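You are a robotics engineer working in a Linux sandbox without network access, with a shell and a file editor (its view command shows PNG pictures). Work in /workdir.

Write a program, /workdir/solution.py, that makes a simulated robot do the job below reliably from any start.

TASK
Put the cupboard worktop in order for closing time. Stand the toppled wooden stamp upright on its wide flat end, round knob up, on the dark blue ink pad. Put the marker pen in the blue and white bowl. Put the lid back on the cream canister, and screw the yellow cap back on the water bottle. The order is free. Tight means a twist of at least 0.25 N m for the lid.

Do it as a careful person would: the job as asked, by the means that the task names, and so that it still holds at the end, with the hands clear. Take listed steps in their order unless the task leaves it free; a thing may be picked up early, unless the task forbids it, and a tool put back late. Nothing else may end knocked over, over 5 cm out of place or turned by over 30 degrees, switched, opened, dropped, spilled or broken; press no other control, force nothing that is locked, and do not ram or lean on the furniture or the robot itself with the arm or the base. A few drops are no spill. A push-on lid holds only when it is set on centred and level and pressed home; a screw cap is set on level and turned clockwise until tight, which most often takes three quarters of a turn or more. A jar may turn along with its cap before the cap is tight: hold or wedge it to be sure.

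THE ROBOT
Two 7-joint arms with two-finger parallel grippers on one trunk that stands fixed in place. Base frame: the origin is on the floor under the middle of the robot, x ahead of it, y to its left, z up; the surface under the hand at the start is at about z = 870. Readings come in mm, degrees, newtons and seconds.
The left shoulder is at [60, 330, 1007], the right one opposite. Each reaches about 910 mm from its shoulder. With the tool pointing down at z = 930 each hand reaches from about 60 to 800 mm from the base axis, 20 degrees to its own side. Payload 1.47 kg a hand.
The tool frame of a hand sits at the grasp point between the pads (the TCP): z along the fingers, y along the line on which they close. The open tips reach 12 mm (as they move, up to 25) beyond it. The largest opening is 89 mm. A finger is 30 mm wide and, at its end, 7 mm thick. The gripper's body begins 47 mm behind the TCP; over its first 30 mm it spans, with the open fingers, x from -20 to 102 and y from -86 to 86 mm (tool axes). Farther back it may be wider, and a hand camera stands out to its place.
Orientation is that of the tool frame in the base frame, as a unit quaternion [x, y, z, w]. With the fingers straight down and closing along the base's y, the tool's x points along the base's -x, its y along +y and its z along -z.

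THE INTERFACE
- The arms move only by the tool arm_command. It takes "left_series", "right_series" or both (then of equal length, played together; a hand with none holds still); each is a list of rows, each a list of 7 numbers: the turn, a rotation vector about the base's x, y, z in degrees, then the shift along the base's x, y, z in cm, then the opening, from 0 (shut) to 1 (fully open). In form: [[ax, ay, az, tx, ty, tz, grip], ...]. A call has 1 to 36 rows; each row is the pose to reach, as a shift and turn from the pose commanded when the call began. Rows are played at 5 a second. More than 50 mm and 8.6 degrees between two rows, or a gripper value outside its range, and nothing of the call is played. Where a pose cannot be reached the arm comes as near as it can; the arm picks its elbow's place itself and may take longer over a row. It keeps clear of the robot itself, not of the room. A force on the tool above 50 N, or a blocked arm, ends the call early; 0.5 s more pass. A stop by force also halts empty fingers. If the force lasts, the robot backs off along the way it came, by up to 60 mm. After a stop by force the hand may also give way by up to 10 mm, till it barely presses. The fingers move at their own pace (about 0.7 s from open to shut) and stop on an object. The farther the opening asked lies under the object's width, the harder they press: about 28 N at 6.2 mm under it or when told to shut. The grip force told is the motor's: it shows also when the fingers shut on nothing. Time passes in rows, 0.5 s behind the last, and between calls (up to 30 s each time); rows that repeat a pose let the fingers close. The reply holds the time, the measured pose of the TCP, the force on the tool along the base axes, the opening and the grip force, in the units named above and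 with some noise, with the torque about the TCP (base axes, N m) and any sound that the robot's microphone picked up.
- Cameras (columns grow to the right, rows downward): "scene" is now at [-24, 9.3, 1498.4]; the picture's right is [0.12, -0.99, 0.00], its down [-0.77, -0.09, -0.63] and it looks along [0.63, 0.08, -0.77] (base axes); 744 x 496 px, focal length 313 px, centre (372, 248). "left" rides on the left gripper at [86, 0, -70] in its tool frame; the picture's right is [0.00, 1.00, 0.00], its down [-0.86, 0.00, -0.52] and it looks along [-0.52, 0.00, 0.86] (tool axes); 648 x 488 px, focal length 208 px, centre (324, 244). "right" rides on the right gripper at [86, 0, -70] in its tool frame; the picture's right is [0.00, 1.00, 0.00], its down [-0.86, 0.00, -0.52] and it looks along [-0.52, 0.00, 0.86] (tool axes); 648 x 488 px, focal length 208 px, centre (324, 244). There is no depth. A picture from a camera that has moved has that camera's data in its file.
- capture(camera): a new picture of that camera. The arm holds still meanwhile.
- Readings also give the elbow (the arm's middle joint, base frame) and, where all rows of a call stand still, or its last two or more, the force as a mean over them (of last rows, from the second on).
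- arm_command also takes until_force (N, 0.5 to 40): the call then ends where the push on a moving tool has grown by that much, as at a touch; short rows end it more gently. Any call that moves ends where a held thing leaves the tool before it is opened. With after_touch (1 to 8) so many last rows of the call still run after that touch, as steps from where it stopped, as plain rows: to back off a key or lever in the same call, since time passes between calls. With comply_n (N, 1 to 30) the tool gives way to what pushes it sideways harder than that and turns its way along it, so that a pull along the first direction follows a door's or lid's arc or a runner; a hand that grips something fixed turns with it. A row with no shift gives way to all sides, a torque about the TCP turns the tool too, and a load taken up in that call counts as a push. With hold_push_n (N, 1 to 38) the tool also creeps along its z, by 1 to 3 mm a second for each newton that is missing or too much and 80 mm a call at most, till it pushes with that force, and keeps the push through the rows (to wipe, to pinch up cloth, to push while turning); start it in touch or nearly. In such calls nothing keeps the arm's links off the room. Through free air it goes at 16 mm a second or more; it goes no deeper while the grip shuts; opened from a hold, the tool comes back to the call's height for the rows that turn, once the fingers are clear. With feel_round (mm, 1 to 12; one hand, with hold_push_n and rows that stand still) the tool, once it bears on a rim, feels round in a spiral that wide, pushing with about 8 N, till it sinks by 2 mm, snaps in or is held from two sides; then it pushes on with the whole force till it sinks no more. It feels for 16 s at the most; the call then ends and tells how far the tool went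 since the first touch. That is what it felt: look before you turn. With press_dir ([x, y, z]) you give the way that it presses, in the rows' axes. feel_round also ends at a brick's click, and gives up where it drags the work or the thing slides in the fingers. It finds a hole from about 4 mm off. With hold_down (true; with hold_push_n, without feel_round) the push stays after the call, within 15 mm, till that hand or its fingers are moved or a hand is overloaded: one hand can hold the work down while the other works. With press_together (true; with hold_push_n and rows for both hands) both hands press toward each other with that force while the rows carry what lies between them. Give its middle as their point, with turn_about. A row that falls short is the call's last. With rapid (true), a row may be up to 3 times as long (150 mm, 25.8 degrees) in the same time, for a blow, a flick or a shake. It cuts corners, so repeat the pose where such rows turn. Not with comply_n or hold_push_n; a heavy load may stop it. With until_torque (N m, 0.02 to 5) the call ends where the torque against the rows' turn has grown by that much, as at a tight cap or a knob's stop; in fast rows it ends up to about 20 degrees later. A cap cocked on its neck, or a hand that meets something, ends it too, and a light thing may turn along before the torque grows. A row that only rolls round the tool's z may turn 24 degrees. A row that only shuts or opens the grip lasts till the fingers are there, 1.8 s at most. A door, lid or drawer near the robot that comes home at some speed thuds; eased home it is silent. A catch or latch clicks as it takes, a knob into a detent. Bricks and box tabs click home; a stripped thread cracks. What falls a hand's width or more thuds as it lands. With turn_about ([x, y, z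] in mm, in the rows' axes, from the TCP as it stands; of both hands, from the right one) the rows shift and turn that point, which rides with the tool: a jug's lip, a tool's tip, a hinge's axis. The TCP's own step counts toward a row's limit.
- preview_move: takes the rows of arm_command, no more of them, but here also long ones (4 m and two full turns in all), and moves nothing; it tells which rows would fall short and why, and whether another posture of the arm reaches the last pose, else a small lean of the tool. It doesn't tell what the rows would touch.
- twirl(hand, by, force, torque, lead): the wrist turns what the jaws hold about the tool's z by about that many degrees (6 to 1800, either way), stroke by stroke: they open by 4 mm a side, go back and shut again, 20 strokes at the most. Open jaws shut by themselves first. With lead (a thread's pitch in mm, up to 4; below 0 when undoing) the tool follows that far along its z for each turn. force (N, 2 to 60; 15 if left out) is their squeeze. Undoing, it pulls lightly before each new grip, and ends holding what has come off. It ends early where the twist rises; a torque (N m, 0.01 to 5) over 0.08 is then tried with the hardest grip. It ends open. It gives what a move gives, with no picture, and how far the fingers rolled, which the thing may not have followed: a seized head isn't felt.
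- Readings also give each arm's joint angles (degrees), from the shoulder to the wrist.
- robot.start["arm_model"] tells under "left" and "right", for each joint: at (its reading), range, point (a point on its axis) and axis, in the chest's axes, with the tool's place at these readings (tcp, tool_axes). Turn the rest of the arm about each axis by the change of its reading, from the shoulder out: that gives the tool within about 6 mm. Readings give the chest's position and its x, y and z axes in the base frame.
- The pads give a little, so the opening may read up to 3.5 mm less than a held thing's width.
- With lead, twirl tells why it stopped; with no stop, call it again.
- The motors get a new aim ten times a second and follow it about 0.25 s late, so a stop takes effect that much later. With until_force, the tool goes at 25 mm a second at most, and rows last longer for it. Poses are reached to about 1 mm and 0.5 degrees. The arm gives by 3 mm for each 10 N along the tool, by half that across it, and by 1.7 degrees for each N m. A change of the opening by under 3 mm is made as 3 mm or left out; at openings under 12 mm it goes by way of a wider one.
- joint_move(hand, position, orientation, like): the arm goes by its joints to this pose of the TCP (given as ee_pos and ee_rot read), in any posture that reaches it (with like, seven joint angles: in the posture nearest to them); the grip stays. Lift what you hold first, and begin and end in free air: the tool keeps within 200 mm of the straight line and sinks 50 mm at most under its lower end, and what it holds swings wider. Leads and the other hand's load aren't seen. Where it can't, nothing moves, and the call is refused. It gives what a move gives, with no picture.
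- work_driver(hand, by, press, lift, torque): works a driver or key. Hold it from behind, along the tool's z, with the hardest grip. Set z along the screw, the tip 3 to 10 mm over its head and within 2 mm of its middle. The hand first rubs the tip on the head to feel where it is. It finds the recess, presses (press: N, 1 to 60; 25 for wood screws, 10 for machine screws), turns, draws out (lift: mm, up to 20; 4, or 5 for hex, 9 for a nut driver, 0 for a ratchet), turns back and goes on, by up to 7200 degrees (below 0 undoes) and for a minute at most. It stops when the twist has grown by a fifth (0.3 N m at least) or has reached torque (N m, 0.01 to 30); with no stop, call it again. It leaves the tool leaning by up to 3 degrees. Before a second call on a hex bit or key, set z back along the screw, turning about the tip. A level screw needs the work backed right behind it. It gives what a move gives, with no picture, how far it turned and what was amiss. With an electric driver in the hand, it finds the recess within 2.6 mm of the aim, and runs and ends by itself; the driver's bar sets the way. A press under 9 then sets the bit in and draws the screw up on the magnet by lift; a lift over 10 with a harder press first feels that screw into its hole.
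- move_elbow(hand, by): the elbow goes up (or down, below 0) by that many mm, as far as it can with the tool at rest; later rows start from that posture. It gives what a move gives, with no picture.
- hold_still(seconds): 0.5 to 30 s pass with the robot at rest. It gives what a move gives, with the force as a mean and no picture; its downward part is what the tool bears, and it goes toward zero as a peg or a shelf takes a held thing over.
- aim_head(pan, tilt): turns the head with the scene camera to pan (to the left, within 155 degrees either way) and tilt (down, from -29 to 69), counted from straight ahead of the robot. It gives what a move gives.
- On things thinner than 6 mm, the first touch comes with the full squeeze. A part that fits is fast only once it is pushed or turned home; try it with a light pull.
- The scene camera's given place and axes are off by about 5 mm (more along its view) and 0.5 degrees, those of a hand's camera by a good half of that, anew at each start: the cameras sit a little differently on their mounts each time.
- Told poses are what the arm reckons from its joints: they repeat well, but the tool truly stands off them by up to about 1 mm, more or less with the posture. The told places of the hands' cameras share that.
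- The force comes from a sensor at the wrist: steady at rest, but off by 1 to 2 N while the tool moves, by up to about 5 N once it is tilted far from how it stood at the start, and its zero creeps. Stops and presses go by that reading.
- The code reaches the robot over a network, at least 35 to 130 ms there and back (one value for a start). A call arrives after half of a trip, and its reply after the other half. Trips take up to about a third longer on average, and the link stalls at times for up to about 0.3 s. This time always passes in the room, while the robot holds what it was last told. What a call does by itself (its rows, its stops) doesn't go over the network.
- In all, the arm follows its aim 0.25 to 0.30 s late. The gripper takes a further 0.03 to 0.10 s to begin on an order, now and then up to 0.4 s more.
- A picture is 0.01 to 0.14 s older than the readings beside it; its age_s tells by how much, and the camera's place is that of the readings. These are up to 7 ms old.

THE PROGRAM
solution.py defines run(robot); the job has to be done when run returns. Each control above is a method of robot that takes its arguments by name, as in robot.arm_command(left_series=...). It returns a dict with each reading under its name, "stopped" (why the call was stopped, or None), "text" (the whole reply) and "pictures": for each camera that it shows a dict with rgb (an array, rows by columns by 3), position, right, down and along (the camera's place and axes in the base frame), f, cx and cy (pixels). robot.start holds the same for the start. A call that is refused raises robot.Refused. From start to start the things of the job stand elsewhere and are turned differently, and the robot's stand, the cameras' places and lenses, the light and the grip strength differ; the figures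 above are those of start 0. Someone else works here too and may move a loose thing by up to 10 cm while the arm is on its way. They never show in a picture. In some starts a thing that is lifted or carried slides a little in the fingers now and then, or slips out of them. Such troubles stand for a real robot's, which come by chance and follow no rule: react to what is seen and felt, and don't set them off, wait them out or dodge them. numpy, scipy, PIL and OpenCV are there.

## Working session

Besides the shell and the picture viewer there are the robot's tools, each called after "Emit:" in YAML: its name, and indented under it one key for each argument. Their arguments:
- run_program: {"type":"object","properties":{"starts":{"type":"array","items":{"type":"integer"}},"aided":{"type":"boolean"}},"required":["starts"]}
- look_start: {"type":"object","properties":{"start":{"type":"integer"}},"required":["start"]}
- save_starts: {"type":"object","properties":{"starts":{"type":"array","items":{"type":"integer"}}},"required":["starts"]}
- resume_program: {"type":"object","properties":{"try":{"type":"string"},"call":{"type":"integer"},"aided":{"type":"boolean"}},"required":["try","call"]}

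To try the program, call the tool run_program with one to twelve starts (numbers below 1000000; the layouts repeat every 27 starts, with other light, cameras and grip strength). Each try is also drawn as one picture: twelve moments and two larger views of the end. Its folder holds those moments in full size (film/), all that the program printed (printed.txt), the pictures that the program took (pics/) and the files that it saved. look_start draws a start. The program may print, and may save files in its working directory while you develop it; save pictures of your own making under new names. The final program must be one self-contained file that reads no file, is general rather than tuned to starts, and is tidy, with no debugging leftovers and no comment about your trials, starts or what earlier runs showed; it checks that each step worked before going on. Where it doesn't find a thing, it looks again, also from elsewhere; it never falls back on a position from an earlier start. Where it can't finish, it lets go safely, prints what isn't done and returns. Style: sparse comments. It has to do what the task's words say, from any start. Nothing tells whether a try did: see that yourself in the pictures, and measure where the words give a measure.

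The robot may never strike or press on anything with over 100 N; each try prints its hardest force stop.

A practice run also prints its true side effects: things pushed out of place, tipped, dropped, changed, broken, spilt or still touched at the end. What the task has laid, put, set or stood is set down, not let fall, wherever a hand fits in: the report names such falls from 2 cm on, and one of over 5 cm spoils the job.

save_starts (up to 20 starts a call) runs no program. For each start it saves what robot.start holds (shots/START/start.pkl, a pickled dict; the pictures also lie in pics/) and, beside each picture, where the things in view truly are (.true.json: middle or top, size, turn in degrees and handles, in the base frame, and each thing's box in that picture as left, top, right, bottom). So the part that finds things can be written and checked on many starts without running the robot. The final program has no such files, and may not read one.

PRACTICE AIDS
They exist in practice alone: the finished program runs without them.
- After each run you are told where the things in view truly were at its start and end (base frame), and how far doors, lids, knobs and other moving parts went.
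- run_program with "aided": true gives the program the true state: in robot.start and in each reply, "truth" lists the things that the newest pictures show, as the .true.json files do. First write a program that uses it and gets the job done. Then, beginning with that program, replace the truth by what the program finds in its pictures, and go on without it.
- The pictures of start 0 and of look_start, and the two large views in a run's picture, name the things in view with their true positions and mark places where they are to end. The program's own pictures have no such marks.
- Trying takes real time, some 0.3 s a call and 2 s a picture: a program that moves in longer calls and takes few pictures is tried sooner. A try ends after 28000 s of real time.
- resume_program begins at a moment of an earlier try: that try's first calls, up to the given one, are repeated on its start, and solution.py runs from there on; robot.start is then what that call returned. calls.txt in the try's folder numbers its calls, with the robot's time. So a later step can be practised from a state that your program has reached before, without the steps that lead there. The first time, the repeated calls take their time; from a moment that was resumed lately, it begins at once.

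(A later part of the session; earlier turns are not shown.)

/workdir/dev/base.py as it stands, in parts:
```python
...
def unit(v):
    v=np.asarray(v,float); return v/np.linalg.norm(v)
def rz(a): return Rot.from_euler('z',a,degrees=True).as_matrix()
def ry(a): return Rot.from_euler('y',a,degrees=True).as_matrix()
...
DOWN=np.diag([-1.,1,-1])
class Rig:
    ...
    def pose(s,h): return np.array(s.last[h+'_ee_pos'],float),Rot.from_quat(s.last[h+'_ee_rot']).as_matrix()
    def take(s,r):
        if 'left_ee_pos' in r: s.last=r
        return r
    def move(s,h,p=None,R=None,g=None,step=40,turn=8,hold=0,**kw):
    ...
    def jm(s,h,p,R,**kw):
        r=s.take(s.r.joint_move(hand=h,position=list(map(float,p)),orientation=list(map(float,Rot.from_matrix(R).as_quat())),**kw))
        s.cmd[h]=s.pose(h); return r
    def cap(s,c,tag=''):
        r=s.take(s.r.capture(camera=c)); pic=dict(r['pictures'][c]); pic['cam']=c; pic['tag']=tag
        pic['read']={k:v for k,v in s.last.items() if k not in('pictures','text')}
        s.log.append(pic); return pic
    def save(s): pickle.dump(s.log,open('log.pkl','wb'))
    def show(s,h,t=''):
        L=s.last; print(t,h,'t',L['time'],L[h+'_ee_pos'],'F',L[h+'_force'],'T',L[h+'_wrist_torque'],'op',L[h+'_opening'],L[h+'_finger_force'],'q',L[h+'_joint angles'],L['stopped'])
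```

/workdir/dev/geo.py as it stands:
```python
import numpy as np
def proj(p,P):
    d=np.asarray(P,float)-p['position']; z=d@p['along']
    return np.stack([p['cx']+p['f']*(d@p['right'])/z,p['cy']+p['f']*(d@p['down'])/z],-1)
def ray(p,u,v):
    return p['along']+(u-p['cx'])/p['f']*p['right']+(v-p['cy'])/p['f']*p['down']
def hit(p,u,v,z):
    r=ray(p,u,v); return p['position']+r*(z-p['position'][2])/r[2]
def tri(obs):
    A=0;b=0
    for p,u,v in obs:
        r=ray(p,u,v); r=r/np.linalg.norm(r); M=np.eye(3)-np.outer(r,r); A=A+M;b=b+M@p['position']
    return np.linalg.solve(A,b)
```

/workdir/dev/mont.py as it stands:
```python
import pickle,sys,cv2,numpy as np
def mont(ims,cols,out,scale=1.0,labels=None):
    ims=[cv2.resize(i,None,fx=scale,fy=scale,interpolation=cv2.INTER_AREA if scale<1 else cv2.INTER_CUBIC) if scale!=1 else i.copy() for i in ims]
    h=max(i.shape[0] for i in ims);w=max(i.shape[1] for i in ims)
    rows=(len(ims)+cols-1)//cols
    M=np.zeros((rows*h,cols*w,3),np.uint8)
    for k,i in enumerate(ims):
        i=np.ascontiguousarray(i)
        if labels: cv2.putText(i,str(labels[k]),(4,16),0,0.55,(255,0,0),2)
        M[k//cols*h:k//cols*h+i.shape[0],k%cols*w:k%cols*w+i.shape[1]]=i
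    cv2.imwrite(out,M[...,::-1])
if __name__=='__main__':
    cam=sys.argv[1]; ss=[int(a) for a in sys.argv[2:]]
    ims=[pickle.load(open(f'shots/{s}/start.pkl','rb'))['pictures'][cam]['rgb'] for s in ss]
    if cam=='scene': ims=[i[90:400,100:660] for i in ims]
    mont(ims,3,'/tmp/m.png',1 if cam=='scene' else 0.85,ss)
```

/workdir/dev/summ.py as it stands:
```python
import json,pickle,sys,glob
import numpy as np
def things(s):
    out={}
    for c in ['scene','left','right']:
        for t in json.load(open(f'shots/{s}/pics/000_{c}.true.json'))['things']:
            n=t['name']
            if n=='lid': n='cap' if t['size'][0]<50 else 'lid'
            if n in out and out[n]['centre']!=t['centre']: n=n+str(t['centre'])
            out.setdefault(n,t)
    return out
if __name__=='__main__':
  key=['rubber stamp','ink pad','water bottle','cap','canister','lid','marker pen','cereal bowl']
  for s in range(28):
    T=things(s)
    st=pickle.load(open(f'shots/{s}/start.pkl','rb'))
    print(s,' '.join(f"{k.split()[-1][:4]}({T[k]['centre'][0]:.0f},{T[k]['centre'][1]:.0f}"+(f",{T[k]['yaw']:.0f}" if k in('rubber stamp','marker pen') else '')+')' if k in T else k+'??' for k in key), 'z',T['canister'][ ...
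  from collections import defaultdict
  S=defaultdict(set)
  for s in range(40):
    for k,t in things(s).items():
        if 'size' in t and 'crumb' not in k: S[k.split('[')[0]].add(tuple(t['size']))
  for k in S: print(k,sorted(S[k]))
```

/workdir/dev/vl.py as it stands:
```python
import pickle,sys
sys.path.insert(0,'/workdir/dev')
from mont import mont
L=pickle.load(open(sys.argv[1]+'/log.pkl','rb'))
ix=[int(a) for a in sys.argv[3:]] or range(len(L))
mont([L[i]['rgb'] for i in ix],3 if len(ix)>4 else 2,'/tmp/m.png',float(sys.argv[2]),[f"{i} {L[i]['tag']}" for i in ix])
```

```bash
cd /workdir; cat > dev/kin.py <<'E'
import numpy as np
from scipy.spatial.transform import Rotation as Rot
def skew(a): return np.array([[0,-a[2],a[1]],[a[2],0,-a[0]],[-a[1],a[0],0]])
class Kin:
    def __init__(s,m,chest):
        s.at=np.array(m['at']); s.lim=np.array(m['range']); s.pt=np.array(m['point'])+chest
        s.ax=np.array(m['axis']); s.ax/=np.linalg.norm(s.ax,axis=1)[:,None]
        s.tcp=np.array(m['tcp'])+chest; s.R=np.array(m['tool_axes']).T
        s.K=[skew(a) for a in s.ax]; s.K2=[k@k for k in s.K]
    def fk(s,q):
        R=np.eye(3); t=np.zeros(3); P=[];A=[]
        for i,a in enumerate(np.radians(np.asarray(q)-s.at)):
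            P.append(R@s.pt[i]+t); A.append(R@s.ax[i])
            Ri=np.eye(3)+np.sin(a)*s.K[i]+(1-np.cos(a))*s.K2[i]
            t=R@(s.pt[i]-Ri@s.pt[i])+t; R=R@Ri
        return R@s.tcp+t,R@s.R,np.array(P),np.array(A)
    def track(s,q,p,R,w=np.ones(7),n=30):
        q=np.array(q,float); p0,R0,_,_=s.fk(q); rv=Rot.from_matrix(R@R0.T).as_rotvec()
        for k in list(range(1,n+1))+[n,n]:
            pt=p0+(p-p0)*k/n; Rt=Rot.from_rotvec(rv*k/n).as_matrix()@R0
            pc,Rc,P,A=s.fk(q)
            J=np.vstack([np.cross(A,pc-P).T,200*A.T])*w
            e=np.r_[pt-pc,200*Rot.from_matrix(Rt@Rc.T).as_rotvec()]
            q+=np.degrees(w*(J.T@np.linalg.solve(J@J.T+4*np.eye(6),e)))
        return q
E
python3 - <<'E'
import pickle,sys
sys.path.insert(0,'dev')
from kin import *
np.set_printoptions(precision=1,suppress=True,linewidth=150)
st=pickle.load(open('shots/0/start.pkl','rb'))
L=pickle.load(open('runs/003_start0/log.pkl','rb'))
for h in('left','right'):
    K=Kin(st['arm_model'][h],np.array(st['chest position'])); q=st[h+'_joint angles']
    for l in L:
        if l['cam']!=h: continue
        r=l['read']; p=np.array(r[h+'_ee_pos']); R=Rot.from_quat(r[h+'_ee_rot']).as_matrix()
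        qp=K.track(q,p,R); q=np.array(r[h+'_joint angles'])
        print(l['tag'],'fk err',K.fk(q)[0]-p,'pred',qp,'got',q,K.fk(qp)[2][3]-K.fk(q)[2][3])
    print(K.fk(np.zeros(7))[2],K.fk(np.zeros(7))[3],K.fk(np.zeros(7))[:2])
E
```

```text
stamp hi fk err [ 0.1 -0.3  0.4] pred [  32.3  -41.9  -11.3  129.6   -7.5   91.5 -156.4] got [  32.5  -41.8  -11.4  129.5   -7.5   91.6 -156.3] [-0.6 -0.4 -0.2]
stamp lo fk err [-0.  -0.2 -0.3] pred [  31.1  -43.1  -14.5  153.   -10.5   69.6 -155.9] got [  31.8  -43.1  -15.   153.   -10.9   69.6 -155.5] [-1.1 -2.   0.2]
stamp lo 90 fk err [-0.2  0.   0. ] pred [ 10.5 -40.5   3.2 155.8   2.3  64.8 -77.9] got [ 10.4 -40.5   3.3 155.8   2.4  64.9 -77.9] [-0.   0.4 -0.1]
[[  59.9  330.  1007.1]
 [  59.9  330.  1007.1]
 [  59.9  330.  1300.1]
 [ 112.4  330.  1300.1]
 [  34.9  330.  1642.6]
 [  34.9  330.  1642.6]
 [ -41.1  330.1 1739.7]] [[ 0.  0. -1.]
 [-0.  1.  0.]
 [-0. -0. -1.]
 [ 0.  1. -0.]
 [-0. -0. -1.]
 [ 0.  1. -0.]
 [-0. -0. -1.]] (array([ -41. ,  330.1, 1889.5]), array([[-1., -0.,  0.],
       [ 0., -1.,  0.],
       [ 0.,  0.,  1.]]))
bottle fk err [-0.3  0.2  0.2] pred [  72.9    5.4  -31.7   76.     2.9   99.4 -138.1] got [  70.8    5.3  -29.3   75.9    2.6   99.5 -137.9] [-0.7  0.5  0. ]
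bottle lo fk err [-0.3  0.3 -0. ] pred [  72.     1.4  -28.5   88.8    0.7   90.  -136.5] got [  71.2    1.4  -27.7   88.7    0.7   90.1 -136.5] [-0.1 -0.2  0. ]
cap fk err [-0.5  0.2  0.6] pred [  77.4  -17.4  -16.3   98.5   -5.    97.9 -118.9] got [  80.1  -17.6  -18.3   98.4   -5.6   98.1 -118.3] [-3.4  1.6  0.3]
can fk err [-0.3  0.3  0.4] pred [  72.8  -44.5  -22.3  132.   -15.5   90.3 -123.6] got [  74.2  -44.9  -23.1  131.9  -16.1   90.6 -122.8] [-4.2  2.9  1.5]
lid fk err [-0.4 -0.6 -0.5] pred [  84.9  -17.9  -68.9  123.9  -18.5   64.1 -154.7] got [  82.8  -16.5  -67.4  124.1  -17.    63.7 -155.9] [ 2.3 -6.5 -2. ]
pen fk err [-0.4 -0.3 -0.3] pred [  64.1  -35.2  -56.9  126.9  -29.8   76.  -159.7] got [  64.3  -35.5  -57.1  126.9  -30.    76.2 -159.5] [-0.1  1.4  0.8]
bowl fk err [-0.2 -0.4  0.3] pred [ 164.   -47.  -124.2   48.3  -37.7   98.5 -157.4] got [ 162.7  -48.7 -119.1   47.9  -41.8   99.9 -156.1] [-2.6  3.9  4.1]
[[  59.9 -330.  1007.1]
 [  59.9 -330.  1007.1]
 [  59.9 -330.  1300.1]
 [ 112.4 -330.  1300.1]
 [  35.  -330.  1642.7]
 [  35.  -330.  1642.7]
 [ -40.9 -329.9 1739.6]] [[ 0.  0.  1.]
 [-0.  1.  0.]
 [ 0. -0.  1.]
 [ 0.  1.  0.]
 [ 0. -0.  1.]
 [ 0.  1.  0.]
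 [ 0. -0.  1.]] (array([ -40.8, -329.9, 1889.4]), array([[-1., -0.,  0.],
       [ 0., -1., -0.],
       [ 0., -0.,  1.]]))
```

```bash
cd /workdir; cat > dev/e2.py <<'E'
def T(robot):
    o={}
    for t in robot.start['truth']:
        n=t['name']
        if n=='lid' and t['size'][0]<50: n='cap'
        o[n]=t
    return o
def tr(r,names):
    for t in r.get('truth',[]):
        n=t['name']
        if n=='lid' and t['size'][0]<50: n='cap'
        if n in names: print('   truth',n,t['centre'],t['yaw'],t['tilt'],t['foot_top_z'])
def frame(z,x):
    z=unit(z); x=unit(np.array(x)-np.dot(x,z)*z); return np.stack([x,np.cross(z,x),z],1)
def run(robot):
    g=Rig(robot); t=T(robot)
    c=np.array(t['cap']['centre']); b=np.array(t['water bottle']['centre'])
    g.move('left',[300,300,1220])
    R=rz(-90)@DOWN
    R=rz(90)@DOWN@rz(0)
    g.move('right',[c[0],c[1],1200],rz(-135)@DOWN); g.show('right')
    g.move('right',[c[0],c[1],920],g=0.6); g.show('right'); g.cap('right','over cap')
    g.move('right',[c[0],c[1],885],step=3,until_force=4); g.show('right','touch'); print(g.last['text'][:300])
    p=g.pose('right')[0]
    g.move('right',p+[0,0,4]); g.move('right',g=0,hold=3); g.show('right','grip')
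    g.move('right',[c[0],c[1],1150]); g.show('right','lift'); g.cap('right','held'); tr(g.last,['cap'])
    g.move('right',[300,-200,1200]);
    a=np.radians(-60); d=np.array([np.cos(a),np.sin(a),0]); Rh=frame(d,[0,0,1])
    ph=np.array([b[0],b[1],985.])
    g.jm('left',ph-d*90+[0,0,150],Rh); g.show('left','jm'); print(g.last['text'][:200])
    g.move('left',ph-d*90); g.show('left'); g.cap('left','before hold'); g.cap('scene')
    g.move('left',ph,step=15); g.show('left'); g.move('left',g=0,hold=5); g.show('left','hold'); g.cap('left','hold'); tr(g.last,['water bottle'])
    g.move('right',[b[0],b[1],1150],rz(30)@DOWN); g.show('right'); g.cap('right','over'); g.cap('scene')
    g.move('right',[b[0],b[1],1118],hold=2); g.show('right'); g.cap('left','near');g.cap('right','near'); tr(g.last,['cap','water bottle'])
    g.move('right',[b[0],b[1],1090],step=2,until_force=4); g.show('right','touch'); print(g.last['text'][:300]); g.cap('left','touch'); tr(g.last,['cap','water bottle'])
    r=g.take(robot.twirl(hand='right',by=720,force=15,torque=0.35,lead=3)); print({k:v for k,v in r.items() if k not in('truth','text','pictures') and not k.startswith(('left_','chest','head'))}); g.cmd['right']=g.pose('right')
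    g.cap('left','twirled'); tr(g.last,['cap','water bottle'])
    g.move('right',[b[0],b[1],1200]); g.move('left',g=1,hold=4); g.move('left',ph-d*90); g.cap('left','end'); tr(g.last,['cap','water bottle'])
    g.save()
E
cat dev/base.py dev/e2.py > solution.py
```

```text
(no output)
```

Emit:
run_program:
  starts: [0]
  aided: true

```text
start 0: the program ran to its end; ended at 57 s after 31 calls; force stops 0; side effects: none; picture: runs/004_start0/film.png
truly, at the start (base frame, mm): rubber stamp middle [319.0, 265.0, 886.0], turned 100.0 degrees; ink pad middle [305.0, 153.0, 876.0], turned -38.0 degrees; water bottle middle [404.0, 1.0, 976.0], turned 59.0 degrees; canister middle [277.0, -162.0, 937.0], turned -107.0 degrees; marker pen middle [448.0, -368.0, 879.0], turned 174.0 degrees; cereal bowl middle [704.0, -239.0, 904.0], turned -23.0 degrees; spray bottle trigger middle [588.0, 157.0, 1095.0], turned to -0.0 degrees (shut 0.0, open 20.0); spray bottle middle [588.0, 121.0, 1005.0], turned -90.0 degrees; roll of bin bags middle [444.0, 280.0, 896.0], turned 90.0 degrees; lid middle [268.0, -50.0, 876.0], turned 90.0 degrees; lid middle [488.0, -250.0, 892.0], turned 90.0 degrees; sev crumb middle [296.0, 294.0, 872.0], turned 157.0 degrees; sev crumb middle [264.0, 294.0, 872.0], turned 168.0 degrees; sev crumb middle [293.0, 320.0, 872.0], turned 149.0 degrees; sev crumb middle [269.0, 318.0, 872.0], turned 180.0 degrees; sev crumb middle [298.0, 342.0, 872.0], turned -117.0 degrees
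truly, at the end (base frame, mm): rubber stamp middle [319.0, 265.0, 886.0], turned 100.0 degrees; ink pad middle [305.0, 153.0, 876.0], turned -38.0 degrees; water bottle middle [403.0, 2.0, 976.0], turned 57.0 degrees; canister middle [277.0, -162.0, 937.0], turned -107.0 degrees; marker pen middle [448.0, -368.0, 879.0], turned 174.0 degrees; cereal bowl middle [704.0, -239.0, 904.0], turned -23.0 degrees; lid middle [403.0, 2.0, 1080.0], turned -12.0 degrees; spray bottle middle [588.0, 121.0, 1005.0], turned -90.0 degrees; roll of bin bags middle [444.0, 280.0, 896.0], turned 90.0 degrees; spray bottle trigger middle [588.0, 157.0, 1095.0], turned to -0.0 degrees (shut 0.0, open 20.0); lid middle [488.0, -250.0, 892.0], turned 90.0 degrees
truly, parts that move: spray bottle trigger turns from 0 (shut) to 20 (open) degrees: -0 at the start, -0 to -0 on the way, -0 at the end
4]
left_ee_rot: [0.612, -0.353, 0.614, 0.352]
left_force: [0.1, 0.0, 0.4]
left_wrist_torque: [0.08, 0.04, -0.01]
left_opening: 88.7
left_finger_force: 0.0
le
 left t 21.9 [359.6, 78.7, 985.9] F [0.2, 0.1, 0.0] T [0.03, 0.01, -0.04] op 88.7 0.0 q [29.0, -31.6, -9.8, 174.6, 133.1, 59.6, -158.4] None
 left t 23.9 [403.8, 0.2, 985.0] F [0.1, 0.1, 0.1] T [0.05, 0.02, -0.03] op 88.7 0.0 q [34.8, -12.4, -2.7, 159.7, 148.0, 61.2, -164.1] None
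hold left t 26.1 [404.2, 0.7, 985.8] F [-0.1, 0.3, -0.3] T [-0.04, 0.0, 0.03] op 60.5 27.7 q [34.8, -12.6, -2.7, 159.7, 147.9, 61.1, -163.9] None
   truth water bottle [404.0, 1.0, 976.0] 58.0 0 [870.0, 1083.0]
 right t 30.9 [404.1, 0.6, 1150.2] F [0.0, 0.0, 0.2] T [-0.01, 0.0, 0.0] op 31.3 27.7 q [59.3, 2.4, -16.0, 84.1, 0.8, 93.6, -166.6] None
 right t 32.2 [403.4, 0.8, 1117.5] F [0.3, 0.0, -0.3] T [0.0, 0.04, 0.0] op 31.3 27.8 q [59.2, 0.6, -15.4, 91.5, 0.2, 87.9, -166.1] None
   truth water bottle [404.0, 1.0, 976.0] 58.0 0 [870.0, 1083.0]
   truth cap [403.0, 1.0, 1098.0] -105.0 0 [1091.0, 1105.0]
touch right t 35.0 [404.1, 0.4, 1102.7] F [0.6, 0.0, 0.5] T [-0.11, -0.05, -0.01] op 31.3 27.7 q [59.0, 0.2, -15.1, 94.4, -0.1, 85.4, -165.9] stopped in row 11 (right hand): the force on the tool changed by as much as was asked; the commanded pose now lies on the row's line, as far along as the tool got
time: 35.0
left_ee_pos: [403.9, 0.4, 985.8]
left_ee_rot: [0.612, -0.354, 0.612, 0.354]
left_force: [0.0, 0.0, 0.3]
left_wrist_torque: [0.08, 0.09, -0.02]
left_opening: 60.5
left_finger_force: 27.4
left_joint angles: [34.8, -12.7, -2.6, 159.7, 148.0, 60.9, -163.8]
left_elbow: [50.8, 339.0, 1303.9]
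ri
   truth water bottle [404.0, 1.0, 977.0] 59.0 0 [870.0, 1083.0]
   truth cap [404.0, 1.0, 1083.0] -105.0 0 [1076.0, 1090.0]
{'stopped': 'the twist at the wrist rose to the torque asked for', 'time': 52.1, 'right_ee_pos': [404.1, 0.9, 1099.6], 'right_ee_rot': [1.0, 0.012, -0.004, -0.002], 'right_force': [0.1, 0.0, -0.1], 'right_mean force': [0.2, 0.08, -0.15], 'right_wrist_torque': [-0.01, 0.02, 0.0], 'right_opening': 47.6, 'right_finger_force': 0.0, 'right_joint angles': [49.4, 0.3, -5.8, 94.8, 0.5, 85.1, 42.2], 'right_elbow': [99.0, -293.2, 1299.9], 'fingers rolled': 260.0, 'strokes': 3}
   truth water bottle [404.0, 1.0, 977.0] 58.0 0 [870.0, 1083.0]
   truth cap [404.0, 1.0, 1080.0] -10.0 0 [1074.0, 1087.0]
   truth water bottle [403.0, 2.0, 976.0] 57.0 0 [870.0, 1083.0]
   truth cap [403.0, 2.0, 1080.0] -12.0 0 [1074.0, 1087.0]
```

```bash
cd /workdir; head -22 runs/004_start0/printed.txt | cut -c1-260 | grep -v "^left_\|^time"; python3 dev/vl.py runs/004_start0 0.7 1 2 3 4 5 6 7 8 9 10 11 12 2>&1 | tail -1 ; python3 dev/vl.py runs/004_start0 0.7 1 2 3 4 5 6 7 8 10
```

```text
 right t 6.0 [267.9, -49.7, 1199.4] F [0.2, 0.6, -0.3] T [-0.05, 0.02, 0.0] op 88.7 0.2 q [40.4, -19.5, 9.4, 97.4, 3.3, 101.9, 4.8] None
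 right t 8.0 [267.9, -50.5, 920.2] F [0.1, -0.1, 0.0] T [0.0, 0.02, 0.01] op 52.7 0.1 q [42.1, -20.6, 10.7, 145.2, 4.8, 55.3, 4.4] None
touch right t 10.9 [268.2, -49.6, 892.7] F [-0.2, -0.2, 0.8] T [-0.02, -0.02, -0.02] op 52.7 0.0 q [41.9, -17.8, 11.3, 147.9, 4.7, 49.7, 4.7] stopped in row 12 (right hand): the force on the tool changed by as much as was asked; the commanded pose now lies on 
right_ee
grip right t 13.5 [267.9, -50.1, 896.3] F [0.1, 0.1, -0.1] T [-0.01, 0.01, 0.0] op 31.3 28.1 q [41.9, -18.4, 11.2, 147.7, 4.8, 50.4, 4.5] None
lift right t 15.4 [267.8, -50.8, 1148.9] F [0.2, 0.1, -0.2] T [-0.01, 0.03, 0.0] op 31.3 28.0 q [40.1, -23.2, 9.6, 109.3, 4.0, 93.7, 4.2] None
   truth cap [268.0, -51.0, 1129.0] 90.0 0 [1123.0, 1136.0]
jm left t 20.5 [358.9, 79.5, 1134.4] F [0.1, 0.0, 0.4] T [0.08, 0.04, -0.01] op 88.7 0.0 q [35.6, -54.9, -4.5, 163.6, 120.2, 31.4, -128.5] None
IndexError: list index out of range
```

View /tmp/m.png

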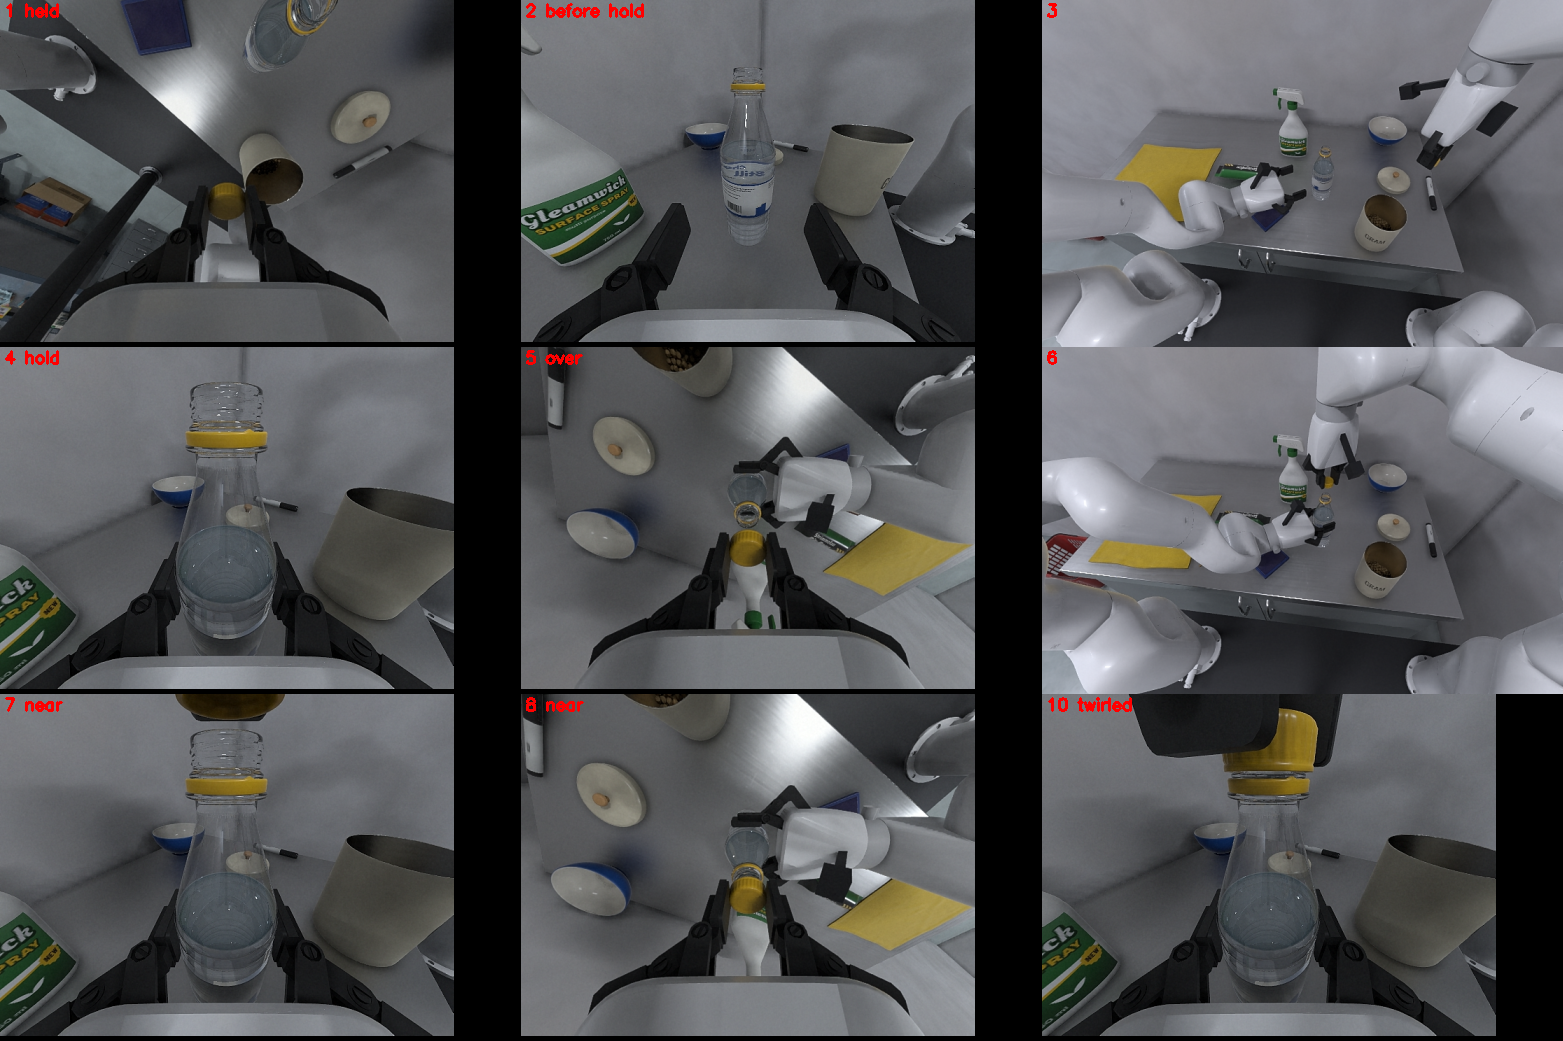

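```bash
cd /workdir; sed -n '1,/^def run/p' dev/e2.py | head -n -1 > dev/ehead.py; cat > dev/e3.py <<'E'
def brief(r): print('   ',{k:v for k,v in r.items() if k not in('truth','text','pictures') and not k.startswith(('left_','right_','chest','head','left j','right j'))})
def run(robot):
    g=Rig(robot); t=T(robot)
    l=np.array(t['lid']['centre']); c=np.array(t['canister']['centre'])
    h='right'
    g.move(h,[l[0],l[1],1100]); g.move(h,[l[0],l[1],945],g=0.5)
    g.move(h,[l[0],l[1],905],step=3,until_force=4); g.show(h,'touch'); p=g.pose(h)[0]
    g.move(h,p+[0,0,2.5]); g.move(h,g=0,hold=3); g.show(h,'grip'); g.cap(h,'lid grip')
    g.move(h,[l[0],l[1],1100],hold=3); g.show(h,'lift'); g.cap(h,'lid held'); tr(g.last,['lid'])
    g.move(h,[c[0]+1.5,c[1]+1,1100]); g.cap(h,'lid over'); g.move(h,[c[0]+1.5,c[1]+1,1070])
    g.move(h,[c[0]+1.5,c[1]+1,1030],step=2,until_force=4); g.show(h,'touch'); g.cap(h,'lid touch'); tr(g.last,['lid','canister'])
    r=g.move(h,hold=14,hold_push_n=30); g.show(h,'push'); brief(r); g.cap(h,'lid pushed'); tr(g.last,['lid','canister'])
    p=g.pose(h)[0]
    for k in (1,2,3):
        g.move(h,p+[0,0,2*k],hold=2); g.show(h,'pull'); g.cap(h,'pull') if k==3 else 0
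    tr(g.last,['lid','canister'])
    g.move(h,p+[0,0,2],hold=2)
    g.move(h,g=0.5,hold=3); g.move(h,[c[0],c[1],1150]); g.cap(h,'lid done'); tr(g.last,['lid','canister'])
    # pen
    n=np.array(t['marker pen']['centre']); b=np.array(t['cereal bowl']['centre'])
    R=rz(t['marker pen']['yaw']-180)@DOWN
    g.jm(h,[n[0],n[1],1100],R,like=[0,0,0,100,0,80,-170]); g.show(h,'jm')
    g.move(h,[n[0],n[1],897],g=0.5); g.move(h,g=0,hold=3); g.show(h,'pen grip'); g.move(h,[n[0],n[1],1050]); g.cap(h,'pen held'); tr(g.last,['marker pen'])
    R=rz(60)@ry(-28)@DOWN; a=rz(60)@[1,0,0]; z=R[:,2]
    g.move(h,b*[1,1,0]+a*20+[0,0,1000]-z*18,R); g.show(h,'over'); g.cap(h,'pen over'); tr(g.last,['marker pen'])
    g.move(h,b*[1,1,0]+a*20+[0,0,905]-z*18,step=4,until_force=3); g.show(h,'touch'); g.cap(h,'pen touch'); tr(g.last,['marker pen','cereal bowl'])
    g.move(h,g=0.4,hold=4); g.cap(h,'pen rel'); tr(g.last,['marker pen','cereal bowl'])
    g.move(h,g.pose(h)[0]+[0,0,120]); g.cap(h,'pen done'); tr(g.last,['marker pen','cereal bowl'])
    g.move(h,[400,-350,1220])
    # stamp
    h='left'; s=t['rubber stamp']; k=np.array(s['handles'][0]); pad=np.array(t['ink pad']['centre'])
    u=rz(s['yaw']+90)@[1,0,0]; ez=np.array([0,0,1.]); a=np.radians(45)
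    R=frame(-u*np.sin(a)-ez*np.cos(a),ez); off=np.array([-6,0,15.])
    p=k-R@off
    g.jm(h,p+[0,0,250],R,like=[10,-40,0,140,0,50,0]); g.show(h,'jm')
    g.move(h,p-R[:,2]*50,g=0.65); g.show(h); g.cap(h,'stamp pre'); g.cap('scene')
    g.move(h,p,step=15); g.move(h,g=0,hold=3); g.show(h,'grip'); g.cap(h,'stamp grip'); tr(g.last,['rubber stamp'])
    g.move(h,p+[0,0,110]); g.cap(h,'stamp lift'); tr(g.last,['rubber stamp'])
    R2=R@rz(90); g.move(h,None,R2); R2=R@rz(180); g.move(h,None,R2); g.show(h,'rolled'); g.cap(h,'stamp rolled'); tr(g.last,['rubber stamp'])
    R2=rz(-20)@R2
    p=pad*[1,1,0]+[0,0,883+60.4]-R2@off
    g.move(h,p+[0,0,25],R2); g.cap(h,'stamp over'); g.cap('scene'); tr(g.last,['rubber stamp'])
    g.move(h,p-[0,0,10],step=2,until_force=3); g.show(h,'touch'); print(p); tr(g.last,['rubber stamp'])
    g.move(h,g=0.6,hold=4); g.move(h,g.pose(h)[0]-R2[:,2]*70); g.cap(h,'stamp done'); tr(g.last,['rubber stamp','ink pad'])
    g.save()
E
cat dev/base.py dev/ehead.py dev/e3.py > solution.py
```

```text
(no output)
```

Emit:
run_program:
  starts: [0]
  aided: true

```text
start 0: the program ran to its end; ended at 70 s after 56 calls; force stops 0; side effects: duster was pushed out of place; picture: runs/005_start0/film.png
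truly, at the start (base frame, mm): rubber stamp middle [319.0, 265.0, 886.0], turned 100.0 degrees; ink pad middle [305.0, 153.0, 876.0], turned -38.0 degrees; water bottle middle [404.0, 1.0, 976.0], turned 59.0 degrees; canister middle [277.0, -162.0, 937.0], turned -107.0 degrees; marker pen middle [448.0, -368.0, 879.0], turned 174.0 degrees; cereal bowl middle [704.0, -239.0, 904.0], turned -23.0 degrees; spray bottle trigger middle [588.0, 157.0, 1095.0], turned to -0.0 degrees (shut 0.0, open 20.0); spray bottle middle [588.0, 121.0, 1005.0], turned -90.0 degrees; roll of bin bags middle [444.0, 280.0, 896.0], turned 90.0 degrees; lid middle [268.0, -50.0, 876.0], turned 90.0 degrees; lid middle [488.0, -250.0, 892.0], turned 90.0 degrees; sev crumb middle [296.0, 294.0, 872.0], turned 157.0 degrees; sev crumb middle [264.0, 294.0, 872.0], turned 168.0 degrees; sev crumb middle [293.0, 320.0, 872.0], turned 149.0 degrees; sev crumb middle [269.0, 318.0, 872.0], turned 180.0 degrees; sev crumb middle [298.0, 342.0, 872.0], turned -117.0 degrees
truly, at the end (base frame, mm): rubber stamp middle [319.0, 265.0, 886.0], turned 100.0 degrees; ink pad middle [305.0, 153.0, 876.0], turned -38.0 degrees; water bottle middle [404.0, 1.0, 976.0], turned 59.0 degrees; canister middle [278.0, -162.0, 937.0], turned -107.0 degrees; marker pen middle [474.0, -371.0, 878.0], turned 173.0 degrees; cereal bowl middle [704.0, -239.0, 904.0], turned -23.0 degrees; sev crumb middle [264.0, 294.0, 872.0], turned 168.0 degrees; sev crumb middle [296.0, 294.0, 872.0], turned 157.0 degrees; sev crumb middle [269.0, 318.0, 872.0], turned 180.0 degrees; sev crumb middle [293.0, 320.0, 872.0], turned 149.0 degrees; sev crumb middle [306.0, 322.0, 872.0], turned 165.0 degrees; sev crumb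 middle [335.0, 319.0, 872.0], turned 24.0 degrees; sev crumb middle [270.0, 343.0, 872.0], turned -114.0 degrees; lid middle [268.0, -50.0, 876.0], turned 90.0 degrees; roll of bin bags middle [444.0, 280.0, 896.0], turned 90.0 degrees; lid middle [277.0, -161.0, 1014.0], turned 90.0 degrees
truly, parts that move: spray bottle trigger turns from 0 (shut) to 20 (open) degrees: -0 at the start, -0 to -0 on the way, -0 at the end
er [278.0, -162.0, 937.0] -107.0 0 [870.0, 1005.0]
   truth lid [277.0, -161.0, 1014.0] 90.0 0 [992.0, 1036.0]
jm right t 29.6 [448.2, -368.7, 1099.8] F [0.2, 0.3, -0.1] T [-0.04, 0.03, 0.0] op 44.5 0.1 q [16.0, -17.9, -17.8, 112.3, -5.4, 84.6, -174.4] None
pen grip right t 32.9 [449.1, -365.3, 906.9] F [-4.4, 3.5, 17.9] T [0.09, 0.15, 0.01] op 15.3 27.6 q [15.9, -11.6, -20.9, 139.2, -4.6, 51.3, -175.8] None
   truth marker pen [474.0, -371.0, 878.0] 173.0 36 [865.0, 892.0]
over right t 36.8 [637.2, -268.3, 1003.7] F [0.5, 0.7, 0.3] T [-0.1, 0.09, -0.01] op 0.0 22.5 q [128.2, -93.6, -56.6, 97.8, -87.2, 103.0, -175.3] None
   truth marker pen [474.0, -371.0, 878.0] 173.0 36 [865.0, 892.0]
touch right t 38.8 [642.5, -266.0, 995.2] F [0.6, 0.6, 0.3] T [-0.08, 0.09, 0.0] op 0.0 22.4 q [128.5, -94.0, -57.6, 97.6, -88.0, 102.0, -175.1] None
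   truth marker pen [474.0, -371.0, 878.0] 173.0 36 [865.0, 892.0]
   truth cereal bowl [704.0, -239.0, 904.0] -23.0 0 [870.0, 938.0]
   truth marker pen [474.0, -371.0, 878.0] 173.0 36 [865.0, 892.0]
   truth cereal bowl [704.0, -239.0, 904.0] -23.0 0 [870.0, 938.0]
   truth marker pen [474.0, -371.0, 878.0] 173.0 36 [865.0, 892.0]
   truth cereal bowl [704.0, -239.0, 904.0] -23.0 0 [870.0, 938.0]
jm left t 48.9 [291.6, 260.1, 1150.7] F [0.7, -0.3, 0.4] T [0.04, 0.12, 0.03] op 88.7 0.2 q [43.5, -74.8, 3.9, 150.5, -32.9, 77.5, 54.9] None
 left t 51.1 [256.8, 253.0, 939.3] F [-0.4, 0.0, -0.4] T [0.01, -0.04, -0.01] op 58.1 0.0 q [129.5, -110.7, -22.4, 181.0, -66.6, 139.1, 113.3] None
grip left t 53.8 [264.6, 257.5, 945.6] F [0.0, -0.1, 0.4] T [0.01, 0.06, -0.01] op 0.0 22.8 q [134.5, -110.4, -24.2, 181.2, -70.1, 145.5, 114.6] None
   truth rubber stamp [319.0, 265.0, 886.0] 100.0 89 [869.0, 902.0]
   truth rubber stamp [319.0, 265.0, 886.0] 100.0 89 [869.0, 902.0]
rolled left t 61.1 [287.6, 255.1, 997.5] F [0.6, -0.1, 0.1] T [0.02, 0.08, 0.0] op 0.0 22.9 q [141.4, -108.1, -18.8, 168.5, -68.9, 148.9, -68.9] None
   truth rubber stamp [319.0, 265.0, 886.0] 100.0 89 [869.0, 902.0]
   truth rubber stamp [319.0, 265.0, 886.0] 100.0 89 [869.0, 902.0]
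touch left t 66.6 [290.8, 156.0, 939.9] F [0.4, 0.5, 0.0] T [-0.04, 0.05, -0.06] op 0.0 22.6 q [115.1, -98.8, -43.0, 177.8, -88.8, 106.6, -87.9] None
[290.37635095 155.57854388 949.76396103]
   truth rubber stamp [319.0, 265.0, 886.0] 100.0 89 [869.0, 902.0]
   truth rubber stamp [319.0, 265.0, 886.0] 100.0 89 [869.0, 902.0]
   truth ink pad [305.0, 153.0, 876.0] -38.0 0 [870.0, 883.0]
```

```bash
cd /workdir; head -19 runs/005_start0/printed.txt | cut -c1-330 | sed 's/q \[[^]]*\]//'; python3 dev/vl.py runs/005_start0 0.7 0 1 2 4 6 7 12 13 18
```

```text
touch right t 5.9 [487.4, -250.1, 919.9] F [0.3, -0.3, 0.9] T [0.03, 0.01, 0.0] op 44.5 0.1  stopped in row 11 (right hand): the force on the tool changed by as much as was asked; the commanded pose now lies on the row's line, as far along as the tool got
grip right t 8.4 [487.6, -250.1, 922.2] F [0.3, 0.2, 0.1] T [0.0, 0.04, 0.0] op 20.4 27.8  None
lift right t 10.7 [488.4, -249.9, 1099.7] F [0.1, 0.0, -0.7] T [-0.01, 0.0, -0.01] op 20.4 27.6  None
   truth lid [489.0, -250.0, 1070.0] 90.0 0 [1048.0, 1091.0]
touch right t 15.8 [279.3, -160.6, 1056.2] F [0.1, 0.1, 0.2] T [-0.02, 0.0, 0.01] op 20.4 28.1  stopped in row 10 (right hand): the force on the tool changed by as much as was asked; the commanded pose now lies on the row's line, as far along as the tool got
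   truth canister [277.0, -162.0, 937.0] -107.0 0 [870.0, 1005.0]
   truth lid [280.0, -161.0, 1026.0] 90.0 1 [1003.0, 1050.0]
push right t 19.5 [281.2, -159.7, 1050.9] F [-1.3, -3.5, 28.8] T [-0.44, 0.58, 0.03] op 21.1 28.0  None
    {'stopped': None, 'time': 19.5}
   truth canister [277.0, -162.0, 937.0] -107.0 0 [870.0, 1005.0]
   truth lid [281.0, -160.0, 1019.0] 91.0 8 [987.0, 1051.0]
pull right t 20.8 [281.2, -159.7, 1050.9] F [-0.4, -2.5, 25.1] T [-0.36, 0.53, 0.01] op 21.1 27.6  None
pull right t 21.9 [281.2, -159.7, 1051.0] F [0.4, -1.4, 21.2] T [-0.31, 0.46, 0.0] op 21.1 28.0  None
pull right t 23.1 [281.2, -159.9, 1051.0] F [1.2, -0.7, 17.6] T [-0.26, 0.41, 0.02] op 20.7 28.3  None
   truth canister [277.0, -162.0, 937.0] -107.0 0 [870.0, 1005.0]
   truth lid [281.0, -160.0, 1019.0] 91.0 8 [988.0, 1050.0]
   truth canister [278.0, -162.0, 937.0] -107.0 0 [870.0, 1005.0]
   truth lid [277.0, -161.0, 1014.0] 90.0 0 [992.0, 1036.0]
jm right t 29.6 [448.2, -368.7, 1099.8] F [0.2, 0.3, -0.1] T [-0.04, 0.03, 0.0] op 44.5 0.1  None
```

View /tmp/m.png

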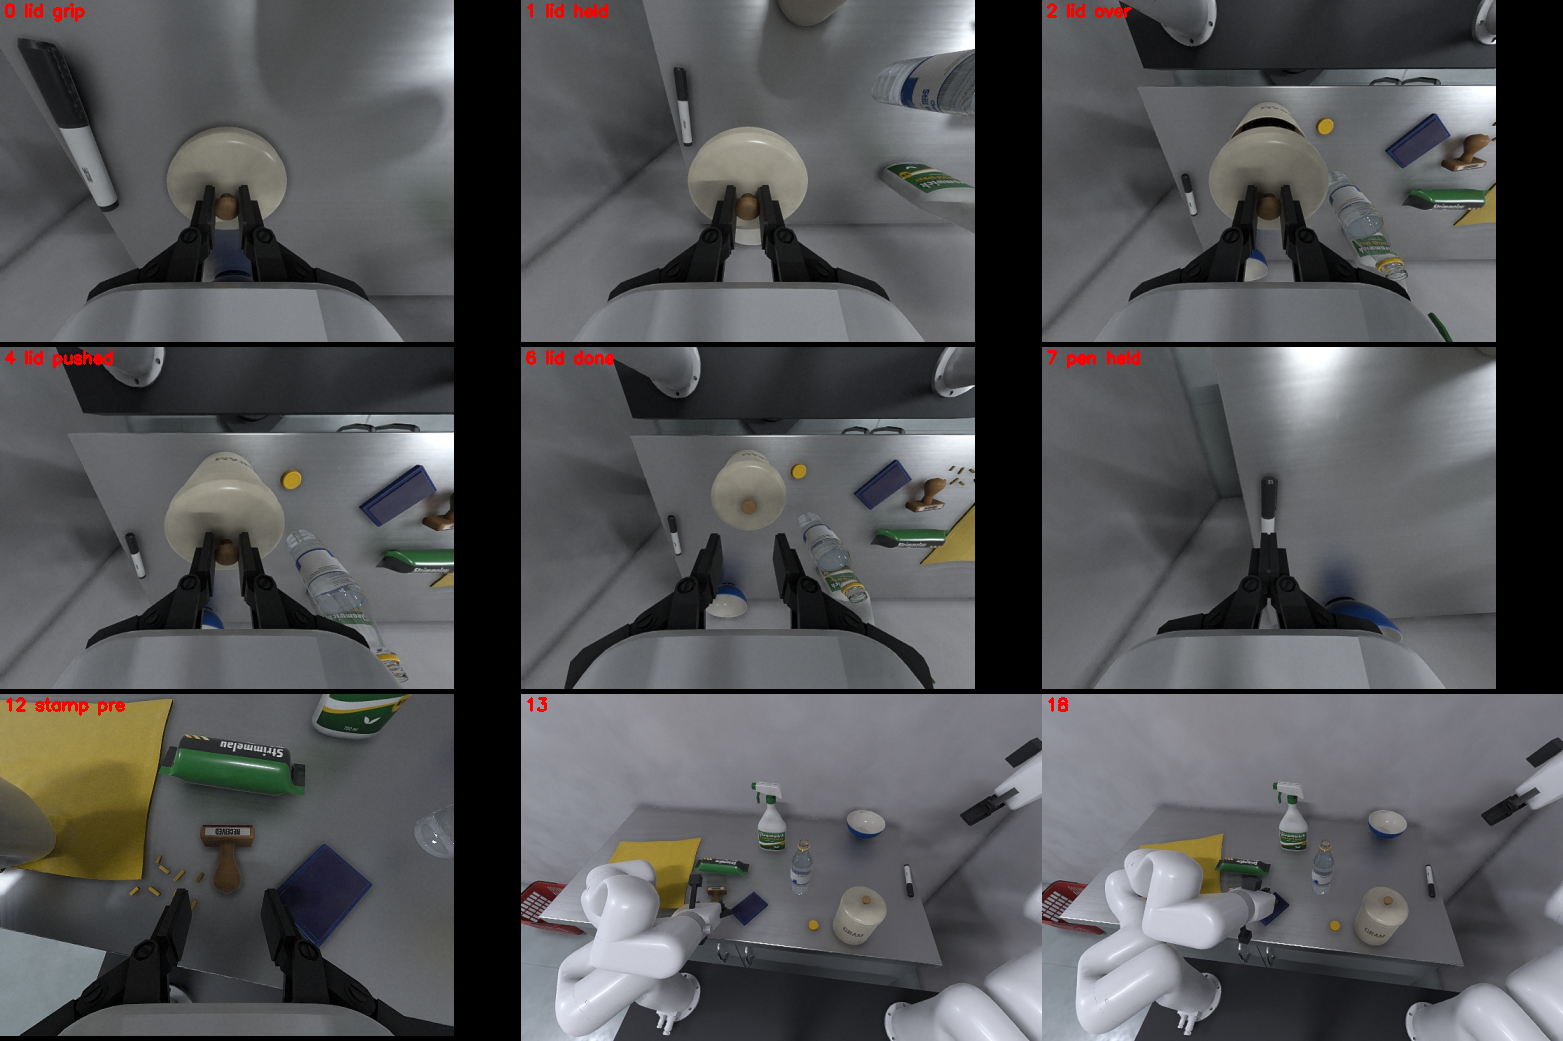

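```bash
cd /workdir; cat > dev/cs.py <<'E'
import pickle,sys,cv2,json
sys.path.insert(0,'dev')
from geo import *
from summ import things
from collections import defaultdict
np.set_printoptions(precision=2,suppress=True,linewidth=150)
def feats(p):
    im=cv2.GaussianBlur(p['rgb'].astype(np.float32),(0,0),0.7)
    px=im[::4,::4].reshape(-1,3); s=px.mean(1); px=px[(s>50)&(s<200)]
    w=np.exp(np.median(np.log(px/px.mean(1,keepdims=True)),0)); g=np.median(px.mean(1))
    im=im/w/g
    L=np.log(im+0.06)
    return np.dstack([L[...,0]-L[...,1],L[...,2]-L[...,1],im.mean(2)]),w,g
S=defaultdict(list);W=[]
for s in range(40):
    T=things(s); st=pickle.load(open(f'shots/{s}/start.pkl','rb'))
    for c,p in st['pictures'].items():
        F,w,g=feats(p); W.append([*w,g])
        def add(n,P):
            u,v=proj(p,P).round().astype(int)
            if 0<=u<F.shape[1] and 0<=v<F.shape[0]: S[n].append(F[v,u])
        C=lambda n:np.array(T[n]['centre'])
        def toward(n):
            d=p['position']-C(n); d[2]=0; return d/np.linalg.norm(d)
        add('cap',C('cap')+[0,0,7]); add('pad',C('ink pad')+[0,0,7]); add('knob',np.array(T['rubber stamp']['handles'][0]))
        if 'lid' in T: add('lid',C('lid')+[0,30,2]); add('lidknob',C('lid')+[0,0,18])
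        if c=='scene':
            add('canside',C('canister')+toward('canister')*53+[0,0,30]); add('bowlout',C('cereal bowl')+toward('cereal bowl')*66+[0,0,8])
            add('bowlrefl',C('cereal bowl')+toward('cereal bowl')*90+[0,0,-34])
            add('ring',C('water bottle')+toward('water bottle')*15+[0,0,92])
        add('canin',C('canister')+[0,0,67]); add('bowlin',C('cereal bowl')+[0,0,34])
        a=np.radians(T['marker pen']['yaw']); d=np.array([np.cos(a),np.sin(a),0])
        add('pen+',C('marker pen')+d*45); add('pen-',C('marker pen')-d*45)
        if 'roll of bin bags' in T: add('roll',C('roll of bin bags')+[-20,0,10]); add('cloth',C('roll of bin bags')+[-50,200,-24])
        if 'spray bottle' in T: add('spraylabel',C('spray bottle')+[-29,30,-95]); add('spraywhite',C('spray bottle')+[-20,0,0])
        add('table',C('cap')+[0,35,-6])
print(np.percentile(W,[0,50,100],axis=0))
for k,v in S.items():
    v=np.array(v); print(k.ljust(10),len(v),'a',np.percentile(v[:,0],[3,15,50,85,97]),'b',np.percentile(v[:,1],[3,15,50,85,97]),'L',np.percentile(v[:,2],[3,15,50,85,97]))
E
python3 dev/cs.py
```

```text
[[  0.88   0.94   0.95  80.38]
 [  0.97   1.     1.03 107.29]
 [  1.06   1.03   1.18 139.16]]
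cap        119 a [0.21 0.21 0.23 0.24 0.25] b [-1.37 -1.32 -1.26 -1.18 -1.01] L [0.8  0.88 0.96 1.06 1.14]
pad        118 a [0.01 0.03 0.05 0.07 0.09] b [0.22 0.32 0.39 0.46 0.49] L [0.32 0.35 0.39 0.47 0.56]
knob       116 a [0.24 0.26 0.28 0.28 0.3 ] b [-0.42 -0.41 -0.39 -0.35 -0.31] L [0.49 0.61 0.75 0.88 0.97]
lid        48 a [0.03 0.03 0.04 0.04 0.05] b [-0.13 -0.12 -0.12 -0.11 -0.1 ] L [1.02 1.2  1.29 1.38 1.43]
lidknob    48 a [0.01 0.1  0.21 0.23 0.23] b [-0.35 -0.34 -0.32 -0.19 -0.07] L [0.66 0.82 0.92 0.98 1.07]
canside    40 a [0.02 0.02 0.03 0.04 0.05] b [-0.13 -0.13 -0.12 -0.11 -0.1 ] L [0.79 0.94 1.06 1.23 1.31]
bowlout    40 a [-0.62 -0.53 -0.19 -0.06 -0.04] b [0.03 0.15 0.35 0.57 0.62] L [0.29 0.31 0.35 0.47 0.82]
bowlrefl   40 a [-0.05 -0.04 -0.03 -0.01  0.  ] b [-0.01  0.03  0.07  0.11  0.12] L [0.5  0.52 0.58 0.73 1.16]
ring       40 a [-0.08 -0.    0.05  0.14  0.15] b [-0.44 -0.35 -0.13 -0.03 -0.  ] L [0.48 0.64 0.79 0.9  1.01]
canin      113 a [0.08 0.12 0.18 0.21 0.24] b [-0.49 -0.42 -0.35 -0.22 -0.18] L [0.06 0.3  0.41 0.5  0.58]
bowlin     120 a [0.   0.01 0.02 0.03 0.05] b [-0.1  -0.06 -0.05 -0.04 -0.  ] L [0.28 0.93 1.18 1.39 1.52]
pen+       120 a [-0.05 -0.02 -0.    0.02  0.04] b [-0.03 -0.01  0.01  0.03  0.06] L [0.2  0.23 0.28 0.41 0.67]
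pen-       120 a [-0.01 -0.01 -0.    0.    0.01] b [-0.03 -0.02 -0.02 -0.01  0.  ] L [0.87 1.05 1.3  1.54 1.65]
roll       90 a [-0.71 -0.68 -0.64 -0.58 -0.51] b [-0.62 -0.59 -0.56 -0.51 -0.44] L [0.36 0.39 0.47 0.53 0.62]
cloth      87 a [0.14 0.15 0.16 0.17 0.18] b [-1.08 -1.04 -0.97 -0.78 -0.73] L [0.82 0.9  0.98 1.05 1.15]
spraylabel 60 a [-0.28 -0.06 -0.01  0.03  0.04] b [-0.57 -0.4  -0.09 -0.05 -0.  ] L [0.23 0.39 1.02 1.28 1.37]
spraywhite 60 a [-0.03 -0.01 -0.    0.01  0.02] b [-0.03 -0.02 -0.02  0.01  0.03] L [0.16 0.27 1.14 1.32 1.46]
table      119 a [-0.01 -0.01  0.    0.01  0.02] b [-0.02 -0.01 -0.01  0.    0.01] L [0.58 0.77 0.89 0.97 1.04]
```

```bash
cd /workdir; python3 - <<'E'
import pickle,sys,cv2
sys.path.insert(0,'dev')
from geo import *
from mont import mont
np.set_printoptions(precision=1,suppress=True)
A=pickle.load(open('runs/003_start0/log.pkl','rb'));B=pickle.load(open('runs/004_start0/log.pkl','rb'));C=pickle.load(open('runs/005_start0/log.pkl','rb'))
def rect(p,o,ex,ey,w,h,s,step=10):
    xs=(np.arange(w*s)/s-w/2);ys=(h/2-np.arange(h*s)/s)
    P=np.array(o)+xs[None,:,None]*np.array(ex)+ys[:,None,None]*np.array(ey)
    uv=proj(p,P).astype(np.float32)
    im=cv2.remap(p['rgb'],uv[...,0]-.5,uv[...,1]-.5,cv2.INTER_CUBIC); im=np.clip(im*1.4,0,255).astype(np.uint8)
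    for x in range(-w//2//step*step,w//2,step):
        u=int((x+w/2)*s); cv2.line(im,(u,0),(u,8),(255,0,0)); 
        if x%20==0: cv2.putText(im,str(x),(u-8,20),0,.35,(255,0,0))
        for y in range(-h//2//step*step,h//2,step): cv2.circle(im,(u,int((h/2-y)*s)),1,(255,0,0),-1)
    for y in range(-h//2//step*step,h//2,step):
        if y%20==0: cv2.putText(im,str(y),(0,int((h/2-y)*s)+4),0,.35,(255,0,0))
    return im
def d(a): return np.array([np.cos(np.radians(a)),np.sin(np.radians(a)),0])
ez=[0,0,1]
ims=[rect(B[4],[404,1,1070],d(-150),ez,60,60,9,5),rect(B[10],[404,1,1070],d(-150),ez,60,60,9,5),rect(B[2],[404,1,980],d(-150),ez,120,240,2),
 rect(C[12],[319,265,886],d(100),d(190),90,90,6),rect(C[0],[448,-368,879],d(174),d(84),150,60,3),rect(A[9],[704,-239,900],d(-90),ez,160,100,3)]
mont(ims,3,'/tmp/m.png')
E
```

```text
(no output)
```

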